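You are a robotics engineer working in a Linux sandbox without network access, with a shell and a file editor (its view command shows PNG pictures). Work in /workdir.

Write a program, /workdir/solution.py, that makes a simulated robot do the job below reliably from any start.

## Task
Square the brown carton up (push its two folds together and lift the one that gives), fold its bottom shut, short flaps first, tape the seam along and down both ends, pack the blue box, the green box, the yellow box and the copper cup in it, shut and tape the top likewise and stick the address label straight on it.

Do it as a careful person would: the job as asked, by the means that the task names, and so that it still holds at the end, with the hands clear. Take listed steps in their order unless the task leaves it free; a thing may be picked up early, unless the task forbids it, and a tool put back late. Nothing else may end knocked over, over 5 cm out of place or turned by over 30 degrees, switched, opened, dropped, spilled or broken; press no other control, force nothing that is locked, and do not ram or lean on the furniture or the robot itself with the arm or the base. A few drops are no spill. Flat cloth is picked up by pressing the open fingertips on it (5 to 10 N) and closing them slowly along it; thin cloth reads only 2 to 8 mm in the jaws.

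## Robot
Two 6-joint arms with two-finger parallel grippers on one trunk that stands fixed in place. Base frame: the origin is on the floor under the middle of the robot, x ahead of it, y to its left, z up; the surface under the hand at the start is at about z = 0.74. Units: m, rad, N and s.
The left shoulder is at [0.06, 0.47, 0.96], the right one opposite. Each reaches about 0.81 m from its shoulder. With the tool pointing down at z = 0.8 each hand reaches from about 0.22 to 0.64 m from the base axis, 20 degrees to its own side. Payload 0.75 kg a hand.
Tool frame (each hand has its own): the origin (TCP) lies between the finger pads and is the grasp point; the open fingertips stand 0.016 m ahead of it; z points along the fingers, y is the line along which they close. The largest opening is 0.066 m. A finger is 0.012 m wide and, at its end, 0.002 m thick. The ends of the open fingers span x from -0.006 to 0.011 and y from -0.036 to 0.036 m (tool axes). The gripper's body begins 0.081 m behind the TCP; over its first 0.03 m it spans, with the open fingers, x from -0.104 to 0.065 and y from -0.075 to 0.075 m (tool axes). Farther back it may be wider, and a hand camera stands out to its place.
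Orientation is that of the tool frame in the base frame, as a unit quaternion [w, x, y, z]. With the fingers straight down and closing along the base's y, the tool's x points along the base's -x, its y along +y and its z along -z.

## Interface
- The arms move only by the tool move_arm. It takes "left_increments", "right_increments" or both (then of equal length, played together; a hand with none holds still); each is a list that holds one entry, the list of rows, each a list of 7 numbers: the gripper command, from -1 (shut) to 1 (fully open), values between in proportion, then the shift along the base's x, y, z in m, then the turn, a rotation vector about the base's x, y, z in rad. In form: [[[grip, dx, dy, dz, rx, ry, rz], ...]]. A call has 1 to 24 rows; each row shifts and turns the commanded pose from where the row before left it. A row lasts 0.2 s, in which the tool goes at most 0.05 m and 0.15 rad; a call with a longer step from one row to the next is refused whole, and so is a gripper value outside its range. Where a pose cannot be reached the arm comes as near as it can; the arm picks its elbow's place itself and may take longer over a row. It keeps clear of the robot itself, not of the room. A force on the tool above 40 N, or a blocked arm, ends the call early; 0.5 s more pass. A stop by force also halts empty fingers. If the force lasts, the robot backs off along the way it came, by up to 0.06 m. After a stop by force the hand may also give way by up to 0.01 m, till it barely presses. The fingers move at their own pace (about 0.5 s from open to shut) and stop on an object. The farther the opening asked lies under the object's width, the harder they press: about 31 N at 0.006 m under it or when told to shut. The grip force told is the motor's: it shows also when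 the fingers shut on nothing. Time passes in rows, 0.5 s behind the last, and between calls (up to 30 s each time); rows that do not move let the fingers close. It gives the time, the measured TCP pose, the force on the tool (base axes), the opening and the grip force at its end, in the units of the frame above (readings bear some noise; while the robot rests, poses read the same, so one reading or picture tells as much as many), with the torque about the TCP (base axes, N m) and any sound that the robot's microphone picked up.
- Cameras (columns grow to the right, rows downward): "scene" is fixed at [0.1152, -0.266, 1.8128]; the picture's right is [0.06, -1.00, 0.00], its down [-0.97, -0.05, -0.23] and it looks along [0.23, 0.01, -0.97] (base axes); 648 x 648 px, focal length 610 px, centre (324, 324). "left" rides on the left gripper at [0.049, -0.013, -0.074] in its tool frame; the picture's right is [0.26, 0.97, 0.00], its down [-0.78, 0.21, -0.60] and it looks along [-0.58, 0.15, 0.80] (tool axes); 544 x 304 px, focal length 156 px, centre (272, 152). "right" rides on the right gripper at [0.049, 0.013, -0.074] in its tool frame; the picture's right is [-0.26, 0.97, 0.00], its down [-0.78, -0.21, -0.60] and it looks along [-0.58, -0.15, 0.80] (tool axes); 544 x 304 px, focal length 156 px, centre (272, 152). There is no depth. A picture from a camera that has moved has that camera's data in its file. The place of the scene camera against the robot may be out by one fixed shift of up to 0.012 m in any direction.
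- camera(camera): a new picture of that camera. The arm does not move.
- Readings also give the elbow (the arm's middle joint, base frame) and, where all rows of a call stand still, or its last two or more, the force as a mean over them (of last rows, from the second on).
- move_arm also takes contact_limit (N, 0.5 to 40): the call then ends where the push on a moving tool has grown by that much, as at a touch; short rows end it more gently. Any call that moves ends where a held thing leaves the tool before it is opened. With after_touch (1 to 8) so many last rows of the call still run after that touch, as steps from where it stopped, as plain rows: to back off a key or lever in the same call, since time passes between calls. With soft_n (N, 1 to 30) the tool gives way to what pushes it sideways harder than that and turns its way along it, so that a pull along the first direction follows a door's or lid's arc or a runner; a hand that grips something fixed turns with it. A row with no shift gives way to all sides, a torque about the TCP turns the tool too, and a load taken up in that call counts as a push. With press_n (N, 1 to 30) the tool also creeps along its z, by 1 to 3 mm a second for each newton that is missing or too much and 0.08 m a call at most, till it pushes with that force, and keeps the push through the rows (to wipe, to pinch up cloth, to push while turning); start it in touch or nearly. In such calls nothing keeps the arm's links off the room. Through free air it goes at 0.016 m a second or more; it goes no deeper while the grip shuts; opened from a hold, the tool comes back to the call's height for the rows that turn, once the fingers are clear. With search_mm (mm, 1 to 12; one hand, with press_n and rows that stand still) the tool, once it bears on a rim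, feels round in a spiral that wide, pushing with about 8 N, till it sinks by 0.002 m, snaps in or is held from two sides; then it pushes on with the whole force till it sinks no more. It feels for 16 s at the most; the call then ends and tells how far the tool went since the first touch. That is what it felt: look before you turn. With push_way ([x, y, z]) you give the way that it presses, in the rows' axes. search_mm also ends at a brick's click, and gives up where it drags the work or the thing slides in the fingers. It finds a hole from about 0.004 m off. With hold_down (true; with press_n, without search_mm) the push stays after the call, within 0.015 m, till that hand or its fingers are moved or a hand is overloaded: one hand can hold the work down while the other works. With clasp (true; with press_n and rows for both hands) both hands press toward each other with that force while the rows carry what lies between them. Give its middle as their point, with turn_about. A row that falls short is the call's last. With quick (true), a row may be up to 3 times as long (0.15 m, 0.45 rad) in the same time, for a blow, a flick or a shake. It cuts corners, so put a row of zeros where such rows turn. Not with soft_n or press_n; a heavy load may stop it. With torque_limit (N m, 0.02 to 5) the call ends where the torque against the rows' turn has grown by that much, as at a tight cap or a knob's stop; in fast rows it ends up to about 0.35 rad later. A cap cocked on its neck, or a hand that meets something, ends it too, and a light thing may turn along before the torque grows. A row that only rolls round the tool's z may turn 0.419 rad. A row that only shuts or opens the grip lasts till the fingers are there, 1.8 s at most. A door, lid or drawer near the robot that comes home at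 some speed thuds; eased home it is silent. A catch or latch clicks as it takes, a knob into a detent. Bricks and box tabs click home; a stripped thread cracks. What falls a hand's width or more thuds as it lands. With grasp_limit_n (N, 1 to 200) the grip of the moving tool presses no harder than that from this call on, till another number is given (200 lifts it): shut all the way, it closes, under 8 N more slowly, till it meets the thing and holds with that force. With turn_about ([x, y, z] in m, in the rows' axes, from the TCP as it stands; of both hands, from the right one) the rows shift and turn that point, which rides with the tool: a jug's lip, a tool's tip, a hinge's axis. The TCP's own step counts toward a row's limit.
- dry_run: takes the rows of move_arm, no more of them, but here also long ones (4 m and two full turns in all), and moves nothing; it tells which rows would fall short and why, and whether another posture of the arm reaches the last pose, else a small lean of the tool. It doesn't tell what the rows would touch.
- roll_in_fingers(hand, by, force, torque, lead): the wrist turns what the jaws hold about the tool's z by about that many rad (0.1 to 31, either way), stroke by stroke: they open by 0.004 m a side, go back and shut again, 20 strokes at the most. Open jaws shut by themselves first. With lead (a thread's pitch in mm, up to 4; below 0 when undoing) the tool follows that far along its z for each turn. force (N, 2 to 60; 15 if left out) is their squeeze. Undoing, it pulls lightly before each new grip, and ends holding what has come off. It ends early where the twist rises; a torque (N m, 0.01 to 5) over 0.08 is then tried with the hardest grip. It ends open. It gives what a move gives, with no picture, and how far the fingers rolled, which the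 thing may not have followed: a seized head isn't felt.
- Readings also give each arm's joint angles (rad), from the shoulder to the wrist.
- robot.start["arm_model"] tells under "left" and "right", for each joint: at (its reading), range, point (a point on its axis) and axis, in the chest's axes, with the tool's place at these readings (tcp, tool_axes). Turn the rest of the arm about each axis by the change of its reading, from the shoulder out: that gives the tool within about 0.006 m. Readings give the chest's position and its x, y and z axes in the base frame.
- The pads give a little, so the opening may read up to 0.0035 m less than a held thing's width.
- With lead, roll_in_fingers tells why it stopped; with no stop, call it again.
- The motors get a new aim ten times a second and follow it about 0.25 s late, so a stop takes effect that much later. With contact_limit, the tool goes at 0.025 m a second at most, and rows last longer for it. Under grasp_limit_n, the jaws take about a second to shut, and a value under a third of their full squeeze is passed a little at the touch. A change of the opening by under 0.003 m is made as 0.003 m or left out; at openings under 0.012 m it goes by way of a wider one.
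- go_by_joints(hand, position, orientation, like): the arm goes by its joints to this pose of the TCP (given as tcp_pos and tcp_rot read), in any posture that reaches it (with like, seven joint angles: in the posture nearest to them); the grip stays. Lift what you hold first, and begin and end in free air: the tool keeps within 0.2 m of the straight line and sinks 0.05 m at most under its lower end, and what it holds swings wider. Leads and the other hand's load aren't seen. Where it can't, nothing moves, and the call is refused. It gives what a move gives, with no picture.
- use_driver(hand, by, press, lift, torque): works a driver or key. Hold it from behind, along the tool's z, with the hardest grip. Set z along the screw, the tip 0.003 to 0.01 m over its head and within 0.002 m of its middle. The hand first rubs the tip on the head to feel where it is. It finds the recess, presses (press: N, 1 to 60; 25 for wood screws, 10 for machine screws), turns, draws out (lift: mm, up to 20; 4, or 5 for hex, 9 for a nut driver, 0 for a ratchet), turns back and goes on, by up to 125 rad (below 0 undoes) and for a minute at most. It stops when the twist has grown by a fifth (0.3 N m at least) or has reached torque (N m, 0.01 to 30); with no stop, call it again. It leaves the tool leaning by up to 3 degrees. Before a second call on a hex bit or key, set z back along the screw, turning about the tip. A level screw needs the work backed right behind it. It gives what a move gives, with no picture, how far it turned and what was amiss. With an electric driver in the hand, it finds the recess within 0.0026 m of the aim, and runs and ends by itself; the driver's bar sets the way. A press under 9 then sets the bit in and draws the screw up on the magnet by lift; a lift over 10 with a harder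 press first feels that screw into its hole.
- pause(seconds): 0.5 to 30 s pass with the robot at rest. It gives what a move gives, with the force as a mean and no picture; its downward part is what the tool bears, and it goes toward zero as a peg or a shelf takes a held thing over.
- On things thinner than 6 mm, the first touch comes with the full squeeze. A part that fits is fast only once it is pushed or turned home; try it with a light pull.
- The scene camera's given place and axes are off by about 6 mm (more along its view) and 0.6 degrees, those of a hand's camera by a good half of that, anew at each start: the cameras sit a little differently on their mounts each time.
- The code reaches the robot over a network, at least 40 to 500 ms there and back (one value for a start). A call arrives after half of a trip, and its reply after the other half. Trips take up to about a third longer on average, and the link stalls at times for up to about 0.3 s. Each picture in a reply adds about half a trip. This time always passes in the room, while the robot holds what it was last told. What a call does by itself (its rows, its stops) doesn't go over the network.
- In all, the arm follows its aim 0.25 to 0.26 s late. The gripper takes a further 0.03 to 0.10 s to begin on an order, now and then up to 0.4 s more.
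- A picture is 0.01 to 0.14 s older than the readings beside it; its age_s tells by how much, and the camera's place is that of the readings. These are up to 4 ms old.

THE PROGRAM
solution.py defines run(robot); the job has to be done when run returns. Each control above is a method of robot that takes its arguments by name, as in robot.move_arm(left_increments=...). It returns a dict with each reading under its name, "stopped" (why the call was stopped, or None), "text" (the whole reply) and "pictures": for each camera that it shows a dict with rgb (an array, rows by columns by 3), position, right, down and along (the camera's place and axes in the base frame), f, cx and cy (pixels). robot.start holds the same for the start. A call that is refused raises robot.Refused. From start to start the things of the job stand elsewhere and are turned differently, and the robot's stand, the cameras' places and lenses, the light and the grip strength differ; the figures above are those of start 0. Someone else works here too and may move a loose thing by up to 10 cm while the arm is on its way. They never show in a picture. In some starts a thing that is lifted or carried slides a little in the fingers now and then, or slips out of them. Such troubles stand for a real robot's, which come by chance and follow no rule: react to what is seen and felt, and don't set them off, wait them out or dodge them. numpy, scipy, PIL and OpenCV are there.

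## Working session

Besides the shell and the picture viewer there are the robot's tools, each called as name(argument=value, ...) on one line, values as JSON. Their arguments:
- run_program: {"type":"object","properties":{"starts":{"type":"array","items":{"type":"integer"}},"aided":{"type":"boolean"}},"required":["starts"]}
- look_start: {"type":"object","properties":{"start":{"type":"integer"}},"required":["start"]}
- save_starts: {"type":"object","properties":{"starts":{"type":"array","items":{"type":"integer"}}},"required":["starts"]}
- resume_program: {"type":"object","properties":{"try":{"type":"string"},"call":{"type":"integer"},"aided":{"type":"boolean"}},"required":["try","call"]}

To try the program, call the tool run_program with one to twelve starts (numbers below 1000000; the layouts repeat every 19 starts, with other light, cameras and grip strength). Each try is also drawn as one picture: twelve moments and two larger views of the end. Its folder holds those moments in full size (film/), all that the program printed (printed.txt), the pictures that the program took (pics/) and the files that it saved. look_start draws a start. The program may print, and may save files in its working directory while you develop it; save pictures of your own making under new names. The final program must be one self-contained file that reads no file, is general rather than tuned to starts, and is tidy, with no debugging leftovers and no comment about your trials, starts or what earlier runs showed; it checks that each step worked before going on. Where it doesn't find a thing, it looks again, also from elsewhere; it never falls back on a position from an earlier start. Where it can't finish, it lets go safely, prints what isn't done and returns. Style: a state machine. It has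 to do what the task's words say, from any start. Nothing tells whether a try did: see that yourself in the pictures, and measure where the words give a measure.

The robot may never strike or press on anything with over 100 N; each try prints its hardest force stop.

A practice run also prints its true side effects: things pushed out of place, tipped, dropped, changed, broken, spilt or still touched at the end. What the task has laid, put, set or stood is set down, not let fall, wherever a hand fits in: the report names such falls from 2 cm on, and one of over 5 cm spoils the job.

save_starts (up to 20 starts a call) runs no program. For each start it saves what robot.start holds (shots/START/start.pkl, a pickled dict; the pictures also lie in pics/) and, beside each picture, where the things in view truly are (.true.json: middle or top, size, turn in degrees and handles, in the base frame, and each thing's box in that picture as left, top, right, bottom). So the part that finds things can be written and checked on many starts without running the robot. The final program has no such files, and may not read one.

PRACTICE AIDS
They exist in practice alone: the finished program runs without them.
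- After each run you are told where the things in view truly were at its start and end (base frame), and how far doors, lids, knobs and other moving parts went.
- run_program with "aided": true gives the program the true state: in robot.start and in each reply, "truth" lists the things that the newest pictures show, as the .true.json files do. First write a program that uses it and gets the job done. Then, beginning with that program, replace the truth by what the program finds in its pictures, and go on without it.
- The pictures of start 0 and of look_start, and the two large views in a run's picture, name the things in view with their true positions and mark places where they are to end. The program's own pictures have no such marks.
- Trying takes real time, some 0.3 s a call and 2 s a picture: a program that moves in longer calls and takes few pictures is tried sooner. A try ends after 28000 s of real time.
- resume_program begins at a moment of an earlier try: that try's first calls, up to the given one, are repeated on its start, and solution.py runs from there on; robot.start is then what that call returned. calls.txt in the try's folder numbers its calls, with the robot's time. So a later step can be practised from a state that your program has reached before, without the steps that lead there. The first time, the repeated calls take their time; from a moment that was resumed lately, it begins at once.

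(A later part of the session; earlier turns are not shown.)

```bash
cd /workdir; cat src/45_seeing.py src/50_bench.py
```

```text
# ---------------------------------------------------------------- seeing

CELL = 0.004
GRID_X, GRID_Y = np.arange(0.1, 0.85, CELL), np.arange(-0.85, 0.55, CELL)
GRID = np.stack(np.meshgrid(GRID_X, GRID_Y, [TABLE], indexing="ij"), -1)[:, :, 0]
Edges = namedtuple("Edges", "index local pixels normals expected")


def rim(piece, eye):
    """The edges that make a part's outline as seen from the eye, in its unit shape."""
    hull = piece.hull
    front = hull.equations @ np.linalg.solve(piece.M, np.append(eye, 1)) > 0
    faces, opposite = np.nonzero(front[:, None] & ~front[hull.neighbors])
    return hull.points[hull.simplices[faces[:, None], (opposite[:, None] + (1, 2)) % 3]]


def entry(piece, eye, points):
    """At what share of the way from the eye to each point a part begins; infinite where the ray misses it."""
    planes = piece.hull.equations @ np.linalg.inv(piece.M)
    rate = (points - eye) @ planes[:, :3].T + 1e-12
    share = -(planes @ np.append(eye, 1)) / rate
    first, last = np.where(rate < 0, share, 0).max(1), np.where(rate > 0, share, np.inf).min(1)
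    return np.where(first < last, first, np.inf)


def sample(image, pixels):
    pixels = pixels.astype(np.float32).clip(-9, 9999)
    return cv2.remap(image, pixels[..., 0], pixels[..., 1], cv2.INTER_LINEAR)


class Camera:
    """Where a camera sits, in the base frame or on an arm's tool, and what white looks like to it."""

    def __init__(self, arm=None):
        self.arm, self.name = arm, arm.side if arm else "scene"
        self.mount = self.given = self.white = None


class View:
    """A picture, with the readings that place it and the boxes of the robot that may hide things in it."""

    def __init__(self, camera, picture, screens):
        self.camera, self.screens = camera, [part(T, half) for T, half in screens]
        self.focus, self.centre = picture["f"], vec(picture["cx"], picture["cy"]) - 0.5
        self.readings = camera.arm and (camera.arm.read_joints, camera.arm.read_pose)
        rgb = picture["rgb"].astype(np.float32)
        if camera.mount is None:
            given = pose(picture["position"], axes(picture["along"], x=picture["right"]))
            camera.mount = camera.given = np.linalg.inv(camera.arm.read_pose) @ given if camera.arm else given
            seen = self.on_table(rgb)[(GRID_X > 0.25) & (GRID_X < 0.55)].reshape(-1, 3)
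            light = seen.min(1)
            camera.white = np.median(seen[light >= np.quantile(light[light > 0], 0.85)], 0)
        self.rgb = cv2.GaussianBlur(rgb / camera.white, (0, 0), 0.6)
        self.hsv = cv2.cvtColor(self.rgb, cv2.COLOR_RGB2HSV)
        self.hsv[..., 0] = (self.hsv[..., 0] + 60) % 360 - 60

    @property
    def T(self):
        return self.camera.arm.true_pose(*self.readings) @ self.camera.mount if self.readings else self.camera.mount

    def project(self, points):
        seen = apply(np.linalg.inv(self.T), points)
        return self.centre + self.focus * seen[..., :2] / seen[..., 2:].clip(1e-4)

    def mask(self, tint):
        return ((self.hsv >= tint.low) & (self.hsv <= tint.high)).all(-1).astype(np.float32)

    def on_table(self, image):
        """The picture laid onto the table's grid."""
        return sample(image, self.project(GRID))

    def cover(self, piece, origin, shape):
        """The cells of a grid on the table that a part hides."""
        eye, points = self.T[:3, 3], apply(piece.M, piece.hull.points)
        shadow = eye + (points - eye) * ((eye[2] - TABLE) / (eye[2] - points[:, 2:]).clip(0.01))
        outline = cv2.convexHull(np.int32(16 * (shadow - origin)[:, 1::-1] / CELL))
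        return cv2.fillConvexPoly(np.zeros(shape, np.uint8), outline, 1, shift=4) > 0

    def outline(self, parts, others):
        """Points on the outline of the parts that ought to show: their part, their place on it and the way out."""
        T, eye, found = self.T, self.T[:3, 3], []
        for i, piece in enumerate(parts):
            for a, b in rim(piece, eye):
                rays = unit(apply(piece.M, [a, b]) - eye)
                normal = unit(np.cross(*rays))
                normal *= np.sign(normal @ (eye - apply(piece.M, piece.hull.points.mean(0))))
                count = math.ceil(np.linalg.norm(rays[1] - rays[0]) * self.focus / 4 - 0.25)
                found += [(i, *local, *normal) for local in a + (b - a) * (np.arange(count)[:, None] + 0.5) / max(count, 1)]
        found = np.array(found)
        index, local, normals = found[:, 0].astype(int), found[:, 1:4], found[:, 4:]
        points = on_parts(parts, index, local)
        beside = points + normals * 2.5 * np.linalg.norm(points - eye, axis=1, keepdims=True) / self.focus
        pixels = self.project(points)
        shows = ((pixels > 3) & (pixels < np.array(self.rgb.shape[1::-1]) - 4)).all(1)
        for piece in parts + others + self.screens:
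            alike = np.array([mine.tint == piece.tint for mine in parts])[index]
            shows &= entry(piece, eye, beside) > np.where(alike, 1e9, 0.99)
        return index[shows], local[shows], pixels[shows], unit(normals[shows] @ T[:3, :2])

    def edges(self, parts, others, reach):
        """Where the outline of the parts is in fact, if within reach (px) of where it is expected."""
        index, local, pixels, normals = self.outline(parts, others)
        found, open_ = np.zeros(len(index), bool), np.ones(len(index), bool)
        offsets = np.arange(-reach - 3, reach + 3.1, 0.5)
        for tint in {parts[i].tint for i in index}:
            mine = np.array([piece.tint == tint for piece in parts])[index]
            lines = pixels[mine, None] + normals[mine, None] * offsets[:, None]
            level, inside = sample(self.rgb, lines) @ tint.mix, sample(self.mask(tint), lines) > 0.4
            shaded = sample(self.mask(DARK) if self.readings and tint not in (DARK, WHITE) else 0 * self.rgb[..., 0], lines) > 0.5
            drop = level[:, 4:-8] - level[:, 8:-4]
            fits = (inside[:, 1:-11] | inside[:, 3:-9]) & ~inside[:, 12:] & ~shaded[:, 12:] & (drop > 0.04)
            rows, best = np.arange(len(drop)), np.where(fits, drop, 0).argmax(1).clip(1, drop.shape[1] - 2)
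            before, peak, after = (drop[rows, best + step] for step in (-1, 0, 1))
            shift = offsets[6 + best] + 0.25 * ((after - before) / (2 * peak - before - after).clip(1e-6)).clip(-2, 2)
            pixels[mine] += normals[mine] * shift[:, None]
            found[mine], open_[mine] = fits[rows, best], ~shaded[:, len(offsets) // 2 + 6]
        return Edges(index[found], local[found], pixels[found], normals[found], np.count_nonzero(open_ | found))

    def misses(self, parts, edges):
        return ((self.project(on_parts(parts, edges.index, edges.local)) - edges.pixels) * edges.normals).sum(1)

    def agreement(self, thing, others):
        """The share of the thing's outline that is seen where it should be, and how many points of it ought to show."""
        parts = thing.parts()
        edges = self.edges(parts, others, 3)
        return np.count_nonzero(np.abs(self.misses(parts, edges)) < 2) / max(edges.expected, 1), edges.expected

    def search(self, thing, poses, area, others):
        """Slide the thing, from each of the poses, over the area's cells; put it where its colours match best."""
        size, best, seen = 161, (0.0, poses[0]), {}
        taken = np.any([self.cover(piece, GRID[0, 0], area.shape) for piece in others] + [np.zeros_like(area)], 0)
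        for thing.T in poses:
            parts = thing.parts()
            origin = thing.T[:3, 3] - CELL * (size // 2)
            covers = [self.cover(piece, origin, (size, size)) for piece in parts]
            score = 0
            for tint in {piece.tint for piece in parts}:
                if tint not in seen:
                    seen[tint] = self.on_table(self.mask(tint)) * ~taken
                inside = np.zeros((size, size), bool)
                for piece, cover in zip(parts, covers):
                    inside[cover] = piece.tint == tint
                around = cv2.dilate(np.uint8(inside), np.ones((9, 9))) > inside
                kernel = np.float32(inside / max(inside.sum(), 1) - around / max(around.sum(), 1))
                score = score + cv2.filter2D(seen[tint], -1, kernel, borderType=cv2.BORDER_CONSTANT)
            cell = np.unravel_index(np.argmax(score * area), area.shape)
            if score[cell] > best[0]:
                best = (score[cell], moved(thing.T, flat(GRID[cell] - thing.T[:3, 3])))
        thing.T = best[1]
        return best[0]


def on_parts(parts, index, local):
    M = np.array([piece.M for piece in parts])[index]
    return np.einsum("nij,nj->ni", M[:, :3, :3], local) + M[:, :3, 3]


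# Something that a fit may change: put(values) sets it, now holds its present values, spread tells how large they likely are.
Knob = namedtuple("Knob", "put now spread")


def number_knob(owner, name, spread, expected):
    return Knob(lambda values: setattr(owner, name, expected + values.reshape(np.shape(expected))),
                np.atleast_1d(getattr(owner, name) - expected), np.atleast_1d(spread))


def pose_knob(owner, name, frame, spread, expected=None):
    """Shifts along and turns about the axes of the frame, away from the expected pose (or the present one)."""
    present = np.linalg.inv(frame) @ getattr(owner, name)
    start = present if expected is None else np.linalg.inv(frame) @ expected
    now = present @ np.linalg.inv(start)
    return Knob(lambda values: setattr(owner, name, frame @ pose(values[:3], turn(values[3:])) @ start),
                np.r_[now[:3, 3], turn_of(now[:3, :3])], np.array(spread))


def table_knob(thing):
    return pose_knob(thing, "T", pose(thing.T[:3, 3]), (0.04, 0.04, 0, 0, 0, 0.2))


def adjust(views, things, knobs, others=(), reaches=(10, 5, 3)):
    """Turn the knobs till the things' outlines lie on the edges seen in the views."""
    spread = np.concatenate([knob.spread for knob in knobs])
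    splits = np.cumsum([len(knob.spread) for knob in knobs])[:-1]
    free = np.diag(spread)[spread > 0]
    x = np.concatenate([knob.now for knob in knobs])[spread > 0] / spread[spread > 0]

    def misses(values, sightings):
        for knob, mine in zip(knobs, np.split(values @ free, splits)):
            knob.put(mine)
        parts = {thing: thing.parts() for thing in things}
        return np.concatenate([view.misses(parts[thing], edges) for view, thing, edges in sightings])

    for reach in reaches:
        sightings = [(view, thing, view.edges(thing.parts(), [piece for other in (*things, *others) if other is not thing
                                                              for piece in other.parts()], reach))
                     for view in views for thing in things]
        now = misses(x, sightings)
        slope = np.column_stack([(misses(x + step, sightings) - now) / 1e-3 for step in 1e-3 * np.eye(len(x))])
        change = np.zeros(len(x))
        for width in reach * vec(1, 0.7, 0.5, 0.35, 0.25, 0.25, 0.25):
            weighted = slope.T / (1 + ((now + slope @ change) / width) ** 2) / (reach / 2) ** 2
            change = -np.linalg.solve(weighted @ slope + np.eye(len(x)), weighted @ now + x)
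        x += change
        misses(x, sightings)
# ---------------------------------------------------------------- knowing the table

HOME = vec(-0.6, -0.6, 1.9, 0, 1.84, 0)
JOINT_SPREAD = rad([1.5, 1, 1, 4, 2, 3])
BEFORE_LOOKING = [(pose((0.5, 0, TABLE)), (0.5, 0.8, 0.09)), (pose((0.75, -0.2, 0.87), turn(Y * 0.3)), (0.14, 0.3, 0.2))]


class Bench:
    """The things on the table, and the cameras that keep track of them."""

    def __init__(self, body):
        self.body = body
        self.cameras = {arm: Camera(arm) for arm in (None, *body.arms)}
        self.carton, self.feeder, self.gun, self.leaflet = Carton(angle=FLAT), Feeder(), Gun(), Leaflet()
        self.items = make_items()
        self.area = self.near_edge = None
        self.unknown = BEFORE_LOOKING
        self.chance = np.random.default_rng(1)

    @property
    def all(self):
        return [self.carton, self.feeder, self.gun, *self.items, self.leaflet]

    def known(self, *left_out):
        return [thing for thing in self.all if thing.T is not None and thing not in left_out]

    def solids(self, *left_out):
        return Solids([ROBOT_PLATE, *self.unknown] + [box for thing in self.known(*left_out) for box in thing.boxes()])

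    def park(self, *arms):
        for arm in arms or self.body.arms:
            if np.abs(arm.read_joints - HOME).max() > 0.2:
                self.body.travel(arm, HOME + arm.offsets, self.solids())

    def look(self, arm=None):
        """A view from the scene camera or from that of an arm."""
        camera = self.cameras[arm]
        picture = self.body.call("camera", camera=camera.name)["pictures"][camera.name]
        return View(camera, picture, [ROBOT_PLATE] + [box for other in self.body.arms if other is not arm for box in other.boxes()])

    def agreement(self, thing, view):
        return view.agreement(thing, [piece for other in self.known(thing) for piece in other.parts()])

    def refine(self, thing, view, *knobs):
        """Fit the thing to the view; True if it is then seen where it is thought to be."""
        adjust([view], [thing], [table_knob(thing), *knobs], self.known(thing))
        share, count = self.agreement(thing, view)
        return share > 0.55 and count > 12

    def search(self, thing, view):
        """Look for the thing all over the view; its pose stays as it was if it is not there."""
        before = thing.T
        thing.T = pose((0.4, -0.1, TABLE)) if before is None else before
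        fixed = [piece for other in self.known(thing) if thing is self.leaflet for piece in other.parts()]
        for _ in range(2):
            match = view.search(thing, thing.guesses(*thing.T[:2, 3]), self.area, fixed)
        if match > thing.least_match and (thing is self.leaflet or self.refine(thing, view)):
            return True
        thing.T = before
        return False

    def locate(self, thing, view):
        """Bring the thing's pose up to date; False if the view does not show it."""
        before = thing.T
        if self.refine(thing, view):
            return True
        thing.T = before
        return self.search(thing, view)

    def refresh(self):
        """Get the arms out of sight and bring all that the scene camera shows up to date."""
        self.park()
        view, carton = self.look(), self.carton
        before = carton.T, carton.angle
        if not self.fit_carton(view):
            carton.T, carton.angle = before
            raise Setback("the carton is not to be seen")
        for thing in self.known(carton, self.leaflet):
            share, count = self.agreement(thing, view)
            if share < 0.5 and count > 25:
                self.locate(thing, view)
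        return view

    def fit_carton(self, view):
        """Fit place and, while the tube can still shear, angle of the carton; from where it was, else from anywhere."""
        carton = self.carton
        for angle in [None, carton.angle] + ([] if carton.rigid else list(rad([90, 70, 50, 30, 15, 110, 2]))):
            if angle is not None:
                carton.angle = angle
                view.search(carton, carton.guesses(*carton.T[:2, 3]), self.area, [])
            for _ in range(2):
                self.refine(carton, view, *([] if carton.rigid else [number_knob(carton, "angle", 0.3, carton.angle)]))
            if self.agreement(carton, view)[0] > 0.7:
                return True
        return False

    def find_table(self, view):
        """The cells that belong to the table, and where its near edge is."""
        bright = cv2.morphologyEx(np.uint8(view.on_table(view.mask(WHITE)) > 0.5), cv2.MORPH_OPEN, np.ones((5, 5)))
        self.near_edge = GRID_X[np.argmax(bright[:, (GRID_Y > -0.4) & (GRID_Y < 0.3)].mean(1) > 0.2)]
        self.area = (GRID[..., 0] > self.near_edge - 0.02) & (GRID[..., 0] < 0.75) & (GRID[..., 1] < 0.45)

    def peek(self, arm, target):
        """Look at a point on the table with a hand's camera, from a place chosen by chance."""
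        solids = self.solids()
        for _ in range(200):
            way = heading(bearing(target - arm.shoulder) + self.chance.uniform(-1.6, 1.6))
            R = leaning(way, self.chance.uniform(0, 0.9)) @ turn(Z * self.chance.uniform(-1.5, 1.5))
            sight = R @ unit(vec(-0.3, 0, 1))
            T = pose(target + sight * self.chance.uniform(0.14, 0.26) / min(sight[2], -0.5), R)
            choice = arm.choose(T[None, None], np.zeros(1), solids)
            if choice and choice.score > 0.6:
                try:
                    self.body.travel(arm, choice.joints[0], solids)
                except Setback:
                    continue
                self.body.grip(arm, FULL_OPENING)
                return self.look(arm)
        raise Setback(f"the {arm.side} camera has no place to look from")

    def arm_knobs(self, arm):
        return [number_knob(arm, "offsets", JOINT_SPREAD, np.zeros(6)),
                pose_knob(arm, "base", arm.read_base, [0.004] * 3 + [0.003, 0.003, 0], arm.read_base)]

    def camera_knob(self, arm):
        camera = self.cameras[arm]
        if arm is None:
            return pose_knob(camera, "mount", camera.given, [0.01] * 3 + [0.01] * 3, camera.given)
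        return pose_knob(camera, "mount", pose(FINGERTIP), [0.0002] * 3 + [0.005] * 3)

    def survey(self):
        """Find all things, and learn from many views of them how arms and cameras differ from their readings."""
        body = self.body
        self.park()
        scene = self.look()
        self.find_table(scene)
        for thing in self.all:
            self.search(thing, scene)
        if self.carton.T is None:
            raise Setback("the carton is not to be seen")
        self.unknown = BEFORE_LOOKING[:1 if self.leaflet.T is not None else 2]
        left_fold, right_fold = apply(self.carton.T, [(-0.11, -HALF_WIDTH, 0), (0.26, -HALF_WIDTH, 0)])
        targets = {body.right: [(left_fold + right_fold) / 2] * 7 + [right_fold - Y * 0.08] * 3,
                   body.left: [left_fold] * 7 + [left_fold + Y * 0.18] * 3}
        views = [scene]
        for arm, points in targets.items():
            mine = []
            for point in points:
                mine.append(self.peek(arm, point))
                if len(mine) <= 3:
                    adjust(mine[-1:], [Fingers(arm)], [pose_knob(self.cameras[arm], "mount", pose(), [0.003] * 3 + [0] * 3)])
            self.park(arm)
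            adjust(mine, [self.carton], self.arm_knobs(arm), reaches=(40, 25, 15, 8))
            views += mine
        if self.agreement(self.carton, self.look())[0] < 0.55:
            raise Setback("the carton was moved")
        self.calibrate(views, (8, 5))
        for thing in self.all:
            if thing.T is None and not any(self.search(thing, view) for view in views[::-1]) and thing is not self.leaflet:
                raise Setback(f"the {thing.name} is not to be seen")
        self.calibrate(views, (5, 3, 3))
        if np.median([self.agreement(self.carton, view)[0] for view in views]) < 0.7:
            raise Setback("the cameras do not agree")
        self.search(self.leaflet, scene)
        self.find_table(scene)
        self.unknown = []
        body.rebase(*body.arms)

    def calibrate(self, views, reaches):
        things = self.known(self.leaflet)
        knobs = [knob for arm in self.body.arms for knob in self.arm_knobs(arm)]
        adjust(views, things, knobs + [self.camera_knob(arm) for arm in self.cameras] + [table_knob(thing) for thing in things],
               reaches=reaches)
```

```bash
cd /workdir; cat src/55_items.py src/58_squaring.py; cat dev/h.py dev/layouts.py /tmp/t11.py
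```

```text
# ---------------------------------------------------------------- picking and placing


def azimuths(item):
    return rad(np.arange(0, 360, 20)) if item.round else (0, math.pi)


def any_grips(item):
    """Tool poses in the item's frame that take it by its middle, and their costs."""
    grips, costs = [], []
    for azimuth, tilt, roll, flip in itertools.product(azimuths(item), rad([0, 15, 30, 45, 55]),
                                                       rad([0] if item.round else [0, -10, 10]), (0, math.pi)):
        way = heading(azimuth)
        height = max(item.half[2] - 0.02, 0.008 + 0.007 * math.sin(tilt) + 0.03 * abs(roll) - item.half[2])
        grips.append(tips_at(way * 0.008 * math.sin(tilt) + Z * height, turn(way * roll) @ leaning(way, tilt) @ turn(Z * flip)))
        costs.append(0.3 * tilt + 2 * abs(roll))
    return np.array(grips), np.array(costs)


def open_for(item):
    return min(2 * item.half[1] + 0.024, FULL_OPENING)


def descents(down):
    """For each tool pose, the path that comes down to it."""
    above = down.copy()
    above[:, :3, 3] += Z * 0.05 - down[:, :3, 2] * 0.02
    return np.stack([above, down], 1)


def load_balls(item, grip):
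    """The item as balls in the frame of the tool that holds it."""
    radius = np.linalg.norm(item.half[1:])
    centres = np.linspace(-1, 1, 3)[:, None] * X * max(item.half[0] - radius / 2, 0)
    return np.column_stack([apply(np.linalg.inv(grip), centres), np.full(3, radius)])


def check_hold(arm, item):
    if abs(arm.width - 2 * item.half[1]) > 0.008:
        raise Setback(f"the {item.name} is not between the fingers")


def take(bench, arm, item, grip):
    """Go over the item, look at it once more, grip it and lift it."""
    body, solids, thought = bench.body, bench.solids(item), item.T[:3, 3]
    bench.park(body.other(arm))
    choice = arm.choose(descents(item.T @ grip[None]), 0, solids, open_for(item))
    if choice is None:
        raise Setback(f"the {item.name} is out of reach")
    body.reach(arm, choice, open_for(item), solids + item.boxes())
    if not bench.locate(item, bench.look(arm)) or np.linalg.norm(item.T[:3, 3] - thought) > 0.012:
        raise Setback(f"the {item.name} is not where it was")
    down = item.T @ grip
    body.go({arm: moved(down, Z * 0.026 - down[:3, 2] * 0.005)}, fix=2, within=0.0015)
    body.go({arm: down}, pace=0.01, fix=2, within=0.0015)
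    body.grip(arm, 0)
    check_hold(arm, item)
    body.go({arm: moved(down, Z * 0.06)}, pace=0.015, fix=1, within=0.005)
    check_hold(arm, item)
    arm.load = load_balls(item, grip)


def set_down(body, arm, item, down):
    """Lower the held item to the tool pose down and open the fingers."""
    check_hold(arm, item)
    body.move({arm: moved(down, Z * 0.006)}, pace=0.01, fix=2, within=0.0015)
    body.move({arm: down}, pace=0.003, fix=1, within=0.0015)
    arm.load = np.zeros((0, 4))
    body.grip(arm, min(2 * item.half[1] + 0.012, FULL_OPENING))


def free_places(bench, item, near, zone=()):
    """Poses for the item with room all round it, the nearest to a point first."""
    spots = GRID[::6, ::6].reshape(-1, 3)
    spots = spots[(spots[:, 0] > bench.near_edge + 0.06) & (spots[:, 0] < 0.56) & (np.abs(spots[:, 1] - 0.1) < 0.26)]
    solids = bench.solids(item) + zone
    spots = spots[solids.distance(spots + Z * 0.01) > item.half[1] + 0.028]
    for x, y, _ in sorted(spots, key=lambda spot: np.linalg.norm(flat(spot - near))):
        for yaw in rad([0, 60, 120, 30, 90, 150] if not item.round else [0, 90]):
            T = item.at(x, y, yaw)
            if solids.gap([(T, item.half)]) > 0.028:
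                yield T
                yield T @ pose(R=turn(Z * math.pi))


def plan_transfer(bench, item, goals):
    """The arm, the grip and the way down with which the item gets to the first of the goals that it can."""
    solids, (grips, costs) = bench.solids(item), any_grips(item)
    worth = {arm: arm.rate(descents(item.T @ grips), solids, open_for(item))[0] - costs for arm in bench.body.arms}
    for goal in itertools.islice(goals, 400):
        for arm, scores in worth.items():
            able = np.flatnonzero(np.isfinite(scores) & (scores > scores.max() - 0.3))
            choice = len(able) and arm.choose(descents(goal @ grips[able]), scores.max() - scores[able], solids, open_for(item))
            if choice and choice.score > 0.5:
                return arm, grips[able[choice.index]], choice
    return None


def transfer(bench, item, goals):
    """Carry the item to one of the goals, or else to where both arms can get at it."""
    body = bench.body
    plan = plan_transfer(bench, item, goals) or plan_transfer(bench, item, free_places(bench, item, vec(0.36, 0.04, 0)))
    if plan is None:
        raise Setback(f"there is no way to move the {item.name}")
    arm, grip, choice = plan
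    take(bench, arm, item, grip)
    body.travel(arm, choice.joints[0], bench.solids(item))
    item.T = choice.poses[1] @ np.linalg.inv(grip)
    set_down(body, arm, item, choice.poses[1])
    body.go({arm: choice.poses[0]}, fix=1, within=0.005)


def clear_one(bench, zone):
    """Move an item that lies in the zone out of it; False if there is none."""
    for item in sorted(bench.items, key=lambda item: -item.T[1, 3]):
        if Solids(zone).gap(item.boxes()) < 0.014:
            transfer(bench, item, free_places(bench, item, item.T[:3, 3], zone))
            return True
    return False
# ---------------------------------------------------------------- squaring

FENCE_GAP, FENCE_UNTIL, OVERBENT = 0.005, 85, 135
LIFT_ANGLES = (2, 6, 10, 14, 18, 24, 32, 42, 54, 66, 76, 85, 95, 105, 115, 125, 135)


def table_frame(carton):
    """For the carton on its front wall: the frame on the table under the left fold, with x towards the right fold."""
    return planar(*apply(carton.T, X * -INNER_LENGTH / 2)[:2], bearing(carton.T[:3, 0]))


def lifter_pose(frame, angle, flip, overdrive=0.0):
    """The open right hand with one fingertip behind the right fold, at an angle (degrees) of the walls.
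    As they rise the hand comes upright, so that the other fingertip bears on top."""
    R = leaning(-X, rad(np.interp(angle, (40, 85), (30, 5)))) @ turn(Z * flip * math.pi / 2)
    fold = vec(INNER_LENGTH + INNER_WIDTH * math.cos(rad(angle)), 0, CARD + INNER_WIDTH * math.sin(rad(angle)))
    tip = fold + vec(np.interp(angle, (2, 90), (-0.0015, CARD)) - overdrive, 0, -0.003)
    return frame @ tips_at(tip + R[:, 1] * np.sign(R[2, 1]) * FULL_OPENING / 2, R)


def plan_fence(arm, carton, solids):
    """How the shut left hand stands on the table as a stop for the left fold, and draws back."""
    frame, paths, costs = table_frame(carton), [], []
    risen = Solids(carton.as_if(angle=rad(FENCE_UNTIL)).boxes())
    for skew, tilt in itertools.product(rad([0, -15, 15, -30, 30, -45, 45]), rad([45, 52, 58])):
        R = leaning(heading(skew), tilt)
        down = frame @ pose(X * (-0.006 - FENCE_GAP) - R @ vec(0.009, 0, 0.016), R)
        if arm.hand_gap(down, risen, 0) > 0.008:
            paths.append([moved(down, Z * 0.05), down, moved(down, Z * 0.06 - down[:3, 2] * 0.015 - frame[:3, 0] * 0.05)])
            costs.append(0.4 * abs(skew) + 0.3 * tilt)
    return arm.choose(paths, np.array(costs), solids, 0)


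def plan_lifter(arm, carton, solids):
    frame, start = table_frame(carton), deg(carton.angle)
    paths = []
    for flip in (1, -1):
        behind = lifter_pose(frame, start, flip, -0.01)
        paths.append([moved(behind, Z * 0.06), behind] + [lifter_pose(frame, angle, flip) for angle in LIFT_ANGLES if angle > start])
    return arm.choose(paths, 0, solids, FULL_OPENING)


def plan_squaring(bench, carton):
    """The fence (None when the walls stand high enough without) and the lifter; None if there is no room for them."""
    solids, needs_fence = bench.solids(bench.carton, *bench.items), carton.angle < rad(62)
    if solids.gap(carton.as_if(angle=rad(OVERBENT)).boxes()) < 0.008:
        return None
    lifter = plan_lifter(bench.body.right, carton, solids)
    fence = lifter and needs_fence and plan_fence(bench.body.left, carton, solids)
    if lifter and lifter.score > 0.45 and (not needs_fence or fence and fence.score > 0.2):
        return fence or None, lifter
    return None


def slide_path(carton, goal):
    return [carton.T, *between(carton.T, goal, steps(carton.T, goal, 0.03, 0.15))]


def plan_slide(arm, carton, goal, solids):
    """How open fingertips, pressed on the middle of the carton's upper side, draw it to the goal."""
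    middle = (carton.wall(True, 1) @ pose(vec(0.07 * math.cos(carton.angle), CARD / 2, 0) * vec(-1, 1, 1)))[:3, 3]
    paths, costs = [], []
    for azimuth, tilt in itertools.product(rad(np.arange(0, 360, 30)), rad([0, 20])):
        grip = np.linalg.inv(carton.T) @ tips_at(apply(carton.T, middle), leaning(heading(azimuth), tilt))
        path = [T @ grip for T in slide_path(carton, goal)]
        paths.append([moved(path[0], Z * 0.05), *path, moved(path[-1], Z * 0.05)])
        costs.append(0.3 * tilt)
    return arm.choose(paths, np.array(costs), solids, FULL_OPENING)


def squaring_place(bench):
    """The nearest pose of the carton in which it can be squared, and the plan for that."""
    carton, solids = bench.carton, bench.solids(bench.carton, *bench.items)
    places = [resting(x, y, yaw, ON_FRONT) for x, y, yaw in itertools.product(
        np.arange(max(0.335, bench.near_edge + 0.1), 0.5, 0.02), np.arange(-0.24, 0.02, 0.02), rad(np.arange(-110, -69, 10)))]
    here = corners(carton.boxes())
    places.sort(key=lambda T: np.abs(apply(T @ np.linalg.inv(carton.T), here) - here).mean())
    for T in [carton.T] + places:
        margin = [X * 0] if T is carton.T else [X * 0, Y * 0.012, Y * -0.012]
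        plans = (plan_squaring(bench, carton.as_if(moved(T, shift))) for shift in margin)
        plan = next(plans)
        if plan and all(plans) and (T is carton.T or clear_path(carton, slide_path(carton, T), solids) > 0.004):
            return T, plan
    raise Setback("there is no room to square the carton")


def slide(bench, goal):
    body, arm, solids = bench.body, bench.body.right, bench.solids(bench.carton)
    choice = plan_slide(arm, bench.carton, goal, solids)
    if choice is None:
        raise Setback("the carton cannot be drawn to its place")
    body.reach(arm, choice, FULL_OPENING, bench.solids())
    body.go({arm: moved(choice.poses[1], Z * 0.003)}, pace=0.01, fix=2, within=0.0015)
    body.press(arm, -Z, 9, choice.poses[2:-1], pace=0.008)
    for _ in range(2):
        body.press(arm, -Z, 9, [moved(choice.poses[-2], Z * (arm.aim[2, 3] - choice.poses[-2][2, 3]))], wait=1, pace=0.008)
    bench.carton.T = goal
    body.go({arm: moved(arm.aim, Z * 0.05)}, fix=1, within=0.005)


def raise_walls(bench, fence, lifter, hold):
    """Push the folds together, lift the right one and bend the walls past square for hold seconds."""
    body, carton = bench.body, bench.carton
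    left, right = body.arms
    frame, flip, start = table_frame(carton), (1, -1)[lifter.index], deg(carton.angle)
    along = frame[:3, 0]
    if fence:
        body.reach(left, fence, 0, bench.solids())
        body.go({left: moved(fence.poses[1], Z * 0.004)}, pace=0.01, fix=2)
        body.go({left: moved(fence.poses[1], Z * -0.003)}, pace=0.003, fix=1, loose=Z)
        frame = moved(frame, -along * FENCE_GAP)
    body.reach(right, lifter, FULL_OPENING, bench.solids())
    body.go({right: moved(lifter.poses[1], Z * 0.006)}, pace=0.01, fix=2)
    for overdrive in (-0.012, -0.007, -0.002):
        body.go({right: lifter_pose(frame, start, flip, overdrive)}, pace=0.003, fix=2)
    for angle in [start] + [angle for angle in LIFT_ANGLES if start < angle <= FENCE_UNTIL]:
        overdrive = np.interp(angle, (2, 16, 24, 42), (0.008, 0.014, 0.012, 0.004))
        body.go({right: lifter_pose(frame, angle, flip, overdrive)}, pace=0.008, fix=1, within=0.002, loose=along)
    carton.T, carton.angle = moved(carton.T, flat(frame[:3, 3] - table_frame(carton)[:3, 3])), max(carton.angle, rad(FENCE_UNTIL))
    body.shift({right: Z * -0.005}, pace=0.003)
    if fence:
        body.go({left: fence.poses[2]})
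        bench.park(left)
    arc = [angle for angle in LIFT_ANGLES if angle > deg(carton.angle)]
    for angle in arc:
        body.go({right: moved(lifter_pose(frame, angle, flip), Z * -0.005)}, pace=0.01, fix=1, within=0.002, loose=Z)
    body.call("pause", seconds=hold)
    for angle in arc[-2::-1] + [FENCE_UNTIL]:
        body.go({right: moved(lifter_pose(frame, angle, flip, -0.004), Z * 0.004)}, pace=0.012, fix=1, within=0.003)
    body.go({right: moved(right.aim, Z * 0.05 + along * 0.02)}, fix=1, within=0.005)
from job import *
import job as J, pickle, time
from PIL import Image
np.set_printoptions(precision=4,suppress=True,linewidth=200)
LOG=open('log.txt','w')
def log(*a): print(*a,file=LOG,flush=True)
def mm(v): return ','.join(f'{x*1000:.0f}' for x in np.ravel(v))
def ff(v): return ','.join(f'{x:.0f}' for x in v)
class Spy:
    def __init__(s,robot,n=0): s.r=robot; s.n=n; s.truth={}; s.start=robot.start; s.Refused=robot.Refused; s.take(robot.start)
    def take(s,r):
        for t in r.get('truth') or []: s.truth[t['name']]=t
    def __getattr__(s,name):
        def f(**k):
            s.n+=1; r=getattr(s.r,name)(**k); s.take(r); s.last=r
            if r.get('stopped') or 'out of reach' in r['text']: log('  !',s.n,name,(r.get('stopped') or '')[:90],[l[:170] for l in r['text'].split('\n') if 'out of reach' in l])
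            if 'heard' in r['text']: log('   ',s.n,[l for l in r['text'].split('\n') if 'heard' in l])
            return r
        return f
def shot(b,name=None,cam='scene'):
    b.robot.truth={k:v for k,v in b.robot.truth.items() if not k.startswith('brown')}
    r=b.call('camera',camera=cam); P=r['pictures'][cam]
    if name: Image.fromarray(P['rgb']).save(f'p_{name}.png'); pickle.dump(dict(P=P,truth=r.get('truth'),q={a.side:a.read_joints for a in b.arms},w={a.side:a.width for a in b.arms}),open(f'p_{name}.pkl','wb'))
    return P
def cent(b,tag=''):
    log(b.robot.n,tag,' '.join(f"{''.join(w[0] if w!='back' else 'k' for w in n.split()[2:]) or 'c'}({mm(t['centre'])})"+(f"={t['now']:.0f}" if 'now' in t else f"y{t['yaw']:.0f}t{t['tilt']}") for n,t in sorted(b.robot.truth.items()) if 'carton' in n and 'centre' in t))
def things(b,tag=''):
    log(b.robot.n,tag,' '.join(f"{n.split()[0]}({mm(t['centre'])})y{t['yaw']:.0f}t{t['tilt']}" for n,t in sorted(b.robot.truth.items()) if n.split()[0] in('blue','green','yellow','copper','address')))
def st(b,a,tag=''): log(b.robot.n,tag,a.side[0],'p',mm(a.pose[:3,3]),'e',mm(a.pose[:3,3]-a.aim[:3,3]),'lead',mm(a.lead[:3]),'F',ff(a.force),'w',mm([a.width]))
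def ck(b,name,**extra):
    r=b.robot; b.robot=None; pickle.dump((b,r.n,r.truth,extra),open(f'ck_{name}.pkl','wb')); b.robot=r; log('CK',name,r.n)
def load(robot,f):
    b,n,truth,extra=pickle.load(open('/workdir/runs/'+f,'rb')); b.robot=Spy(robot,n); b.robot.truth=truth; return b,extra
def tbox(b,*names):
    return [(planar(*t['centre'][:2],rad(t['yaw']),t['centre'][2]),np.array(t['size'])/2) for n,t in b.robot.truth.items() if n in names]
ITEMS=('blue box','green box','yellow box','copper cup')
def K(x,y,yaw,roll):
    z={0:ON_FLAPS,90:LYING,-90:LYING,180:UPRIGHT}[roll]
    return planar(x,y,rad(yaw),TABLE+z)@pose(R=turn(X*rad(roll)))
def true_carton(b,T):
    """shift/turn the expected pose T onto the truth (front wall or other walls)"""
    Tt=b.robot.truth; W={k:vec(*Tt['brown carton '+k+' wall']['centre']) for k in('left','right','back') if 'brown carton '+k+' wall' in Tt}
    if 'brown carton' in Tt: W['front']=vec(*Tt['brown carton']['centre']); yaw=rad(Tt['brown carton']['yaw'])
    else: yaw=bearing(W['right']-W['left'])
    T=planar(0,0,wrap(yaw-bearing(T[:3,0]),math.pi),0)@T; out=[]
    for k,c in W.items():
        offs=[s*T[:3,0]*.112 for s in(1,-1)] if k in('left','right') else [s*T[:3,1]*.0765 for s in(1,-1)]
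        out.append([c-o for o in offs])
    best=min(itertools.product(*out),key=lambda cs:np.std(cs,0).sum()); T[:3,3]=np.mean(best,0); return T
def trace(b,fn):
    """call fn after every Body.move"""
    m=Body.move
    def move(s,*a,**k):
        r=m(s,*a,**k); fn(); return r
    Body.move=move; return lambda:setattr(Body,'move',m)
FURNITURE=[ROBOT_PLATE]
def terr(w):
    Tt=w.body.robot.truth; out=[]
    for t in w.known():
        n={'carton':'brown carton','tape gun':'red tape gun'}.get(t.name,t.name)
        if n not in Tt: continue
        T=t.T@t.wall(True,-1) if t is w.carton else t.T@pose(X*.0965) if n=='leaflet' else t.T
        out.append(f"{t.name[:4]}({mm(T[:2,3]-Tt[n]['centre'][:2])};{deg(wrap(bearing(t.T[:3,0])-rad(Tt[n]['yaw']+(90 if n in('label feeder','leaflet') else 0)),math.pi)):.0f})")
    return ' '.join(out)
def save(w,name,**extra):
    b=w.body; r=b.robot; b.robot=None; pickle.dump((w,r.n,r.truth,extra),open(f'ck_{name}.pkl','wb')); b.robot=r; log('CK',name,r.n)
def restore(robot,f):
    w,n,truth,extra=pickle.load(open('/workdir/runs/'+f,'rb')); w.body.robot=Spy(robot,n); w.body.robot.truth=truth; return w,extra
def overlay(w,view,name,things=None,scale=2):
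    from v import draw
    Image.fromarray(draw(view,things or w.known(),scale)).save(f'p_{name}.png')
from v import *
import json,glob
EDGE={1:.23,2:.235,7:.225,14:.24,16:.28}
def truth_of(s):
    Tt={}
    for f in glob.glob(f'/workdir/shots/{s}/pics/*.true.json'):
        j=json.load(open(f))
        for t in (j if isinstance(j,list) else j['things']): Tt[t['name']]=t
    for f in glob.glob('/workdir/runs/*/ck_s.pkl')+glob.glob('/workdir/runs/079*/data.pkl'):
        if int(f.split('start')[1].split('/')[0])%19==s:
            d=pickle.load(open(f,'rb')); Tt.update(d['truth'] if isinstance(d,dict) else d[2])
    return Tt
class Fake:
    def __init__(s,start): s.start=start
def bench(s):
    Tt=truth_of(s); b=Body(Fake(pickle.load(open(f'/workdir/shots/{s}/start.pkl','rb')))); w=Bench(b); w.unknown=[]; w.near_edge=EDGE.get(s,.2)
    w.area=(GRID[...,0]>w.near_edge-.02)&(GRID[...,0]<.75)&(GRID[...,1]<.45)
    for a in b.arms: a.read_joints=HOME.copy(); a.read_pose=a.reading(HOME); b.rebase(a)
    if 'brown carton' not in Tt:
        f=Tt.get('brown carton left top flap') or Tt['brown carton back top flap']; yaw=bearing(-vec(*f['axis'])) if f['axis'][1]>0 else bearing(vec(*f['axis']))
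        Tt['brown carton']=dict(centre=list(vec(*Tt['brown carton left wall']['centre'])+heading(yaw)*.035),yaw=deg(yaw))
    miss=[n for n in('red tape gun','label feeder','leaflet') if n not in Tt]
    for n in miss: Tt[n]=dict(centre=[.45,-.9 if 'gun' in n else .9,0],yaw=0)
    w.carton,w.items,w.feeder,w.gun=true_things(Tt); t=Tt['leaflet']; LT=planar(*t['centre'][:2],rad(t['yaw']+90))@pose(X*-.0965)
    b.note(b.robot.start); V=[View(w.cameras[a],b.robot.start['pictures'][w.cameras[a].name],[ROBOT_PLATE]+[x for o in b.arms if o is not a for x in o.boxes()]) for a in(None,*b.arms)]
    w.find_table(V[0]); ok=w.search(w.leaflet,V[0]); msg=f"{s} edge {w.near_edge:.3f} leaflet {ok and mm(w.leaflet.T[:2,3])} true {mm(LT[:2,3])}"
    if 'leaflet' not in miss: w.leaflet.T=LT
    for n,t in(('red tape gun',w.gun),('label feeder',w.feeder)):
        if n in miss: t.T=None; r=[v.search(t,t.guesses(.4,-.5 if 'gun' in n else .2),w.area,[]) for v in V[:1]]; msg+=f' {n} {r[0]:.2f} {mm(t.T[:2,3])}'
    if s in(8,10,15,17,18): w.gun.T=w.gun.at(*{8:(.43,-.48),10:(.43,-.47),15:(.41,-.47),17:(.46,-.51),18:(.5,-.5)}[s],0)
    w.leaflet.T=planar(*w.leaflet.T[:2,3],0)
    print(msg[:0],end=''); b.robot=None
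    for a in b.arms: a.read_joints=HOME.copy(); a.read_pose=a.reading(HOME); b.rebase(a)
    return w
def plot(w,extra=(),sc=420):
    im=np.full((int(.7*sc),int(1.25*sc),3),235,np.uint8); px=lambda P:np.int32(np.stack([(.48-P[:,1])*sc,(.82-P[:,0])*sc],1))
    cv2.line(im,*map(tuple,px(np.array([[w.near_edge,1],[w.near_edge,-1]]))),(0,0,0))
    for t,c in [(t,{'g':(0,160,0),'y':(220,200,0),'b':(0,60,220),'co':(200,90,30),'ca':(170,130,80),'t':(220,0,0)}.get(t.name[0] if t.name[0]!='c' else t.name[:2],(70,70,70))) for t in w.known()]:
        for B in t.boxes(): cv2.fillConvexPoly(im,cv2.convexHull(px(corners([B]))),c)
    for B,c in extra: cv2.polylines(im,[cv2.convexHull(px(corners([B])))],True,c)
    return im
if __name__=='__main__':
    W=[bench(s) for s in range(19)]; pickle.dump(W,open('/workdir/dev/layouts.pkl','wb'))
    Image.fromarray(mont([plot(w,sc=310) for w in W],4)).save('/workdir/view/a.png')
import sys; sys.path.insert(0,'/workdir/dev'); from layouts import *
import job
W=pickle.load(open('/workdir/dev/layouts.pkl','rb')); ims=[]
for s,w in enumerate(W):
    t0=time.time(); C=w.carton; old=[(B,(150,150,150)) for t in (C,*w.items) for B in t.boxes()]
    try: T,(fence,lifter)=squaring_place(w)
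    except Setback as e: print(s,e); ims.append(plot(w,sc=310)); continue
    t1=time.time(); zone=[b for P in slide_path(C,T) for b in C.as_if(P).boxes()]+C.as_if(T,rad(135)).boxes()+w.body.left.boxes(fence.joints[1])
    msg=f'{s} {t1-t0:.0f}s move {mm(T[:2,3]-C.T[:2,3])} yaw {deg(bearing(T[:3,0])):.0f} f{fence.score:.2f} l{lifter.score:.2f}'
    if T is not C.T: ch=plan_slide(w.body.right,C,T,w.solids(C,*w.items)); msg+=f' slide {ch and ch.score:.2f}'
    for k in range(8):
        it=[i for i in sorted(w.items,key=lambda i:-i.T[1,3]) if Solids(zone).gap(i.boxes())<.014]
        if not it: break
        it=it[0]; p=plan_transfer(w,it,free_places(w,it,it.T[:3,3],zone))
        if not p: msg+=f' {it.name} FAIL'; break
        it.T=p[2].poses[1]@np.linalg.inv(p[1]); msg+=f' {it.name[:3]}:{p[0].side[0]}'
    C.T=T; print(msg,f'{time.time()-t1:.0f}s'); ims.append(plot(w,old+[(B,(255,0,255)) for B in w.body.left.boxes(fence.joints[1])[:6]+w.body.right.boxes(lifter.joints[1])[:6]],sc=310))
Image.fromarray(mont(ims,4)).save('/workdir/view/a.png'); pickle.dump(W,open('/workdir/dev/layouts_sq.pkl','wb'))
```

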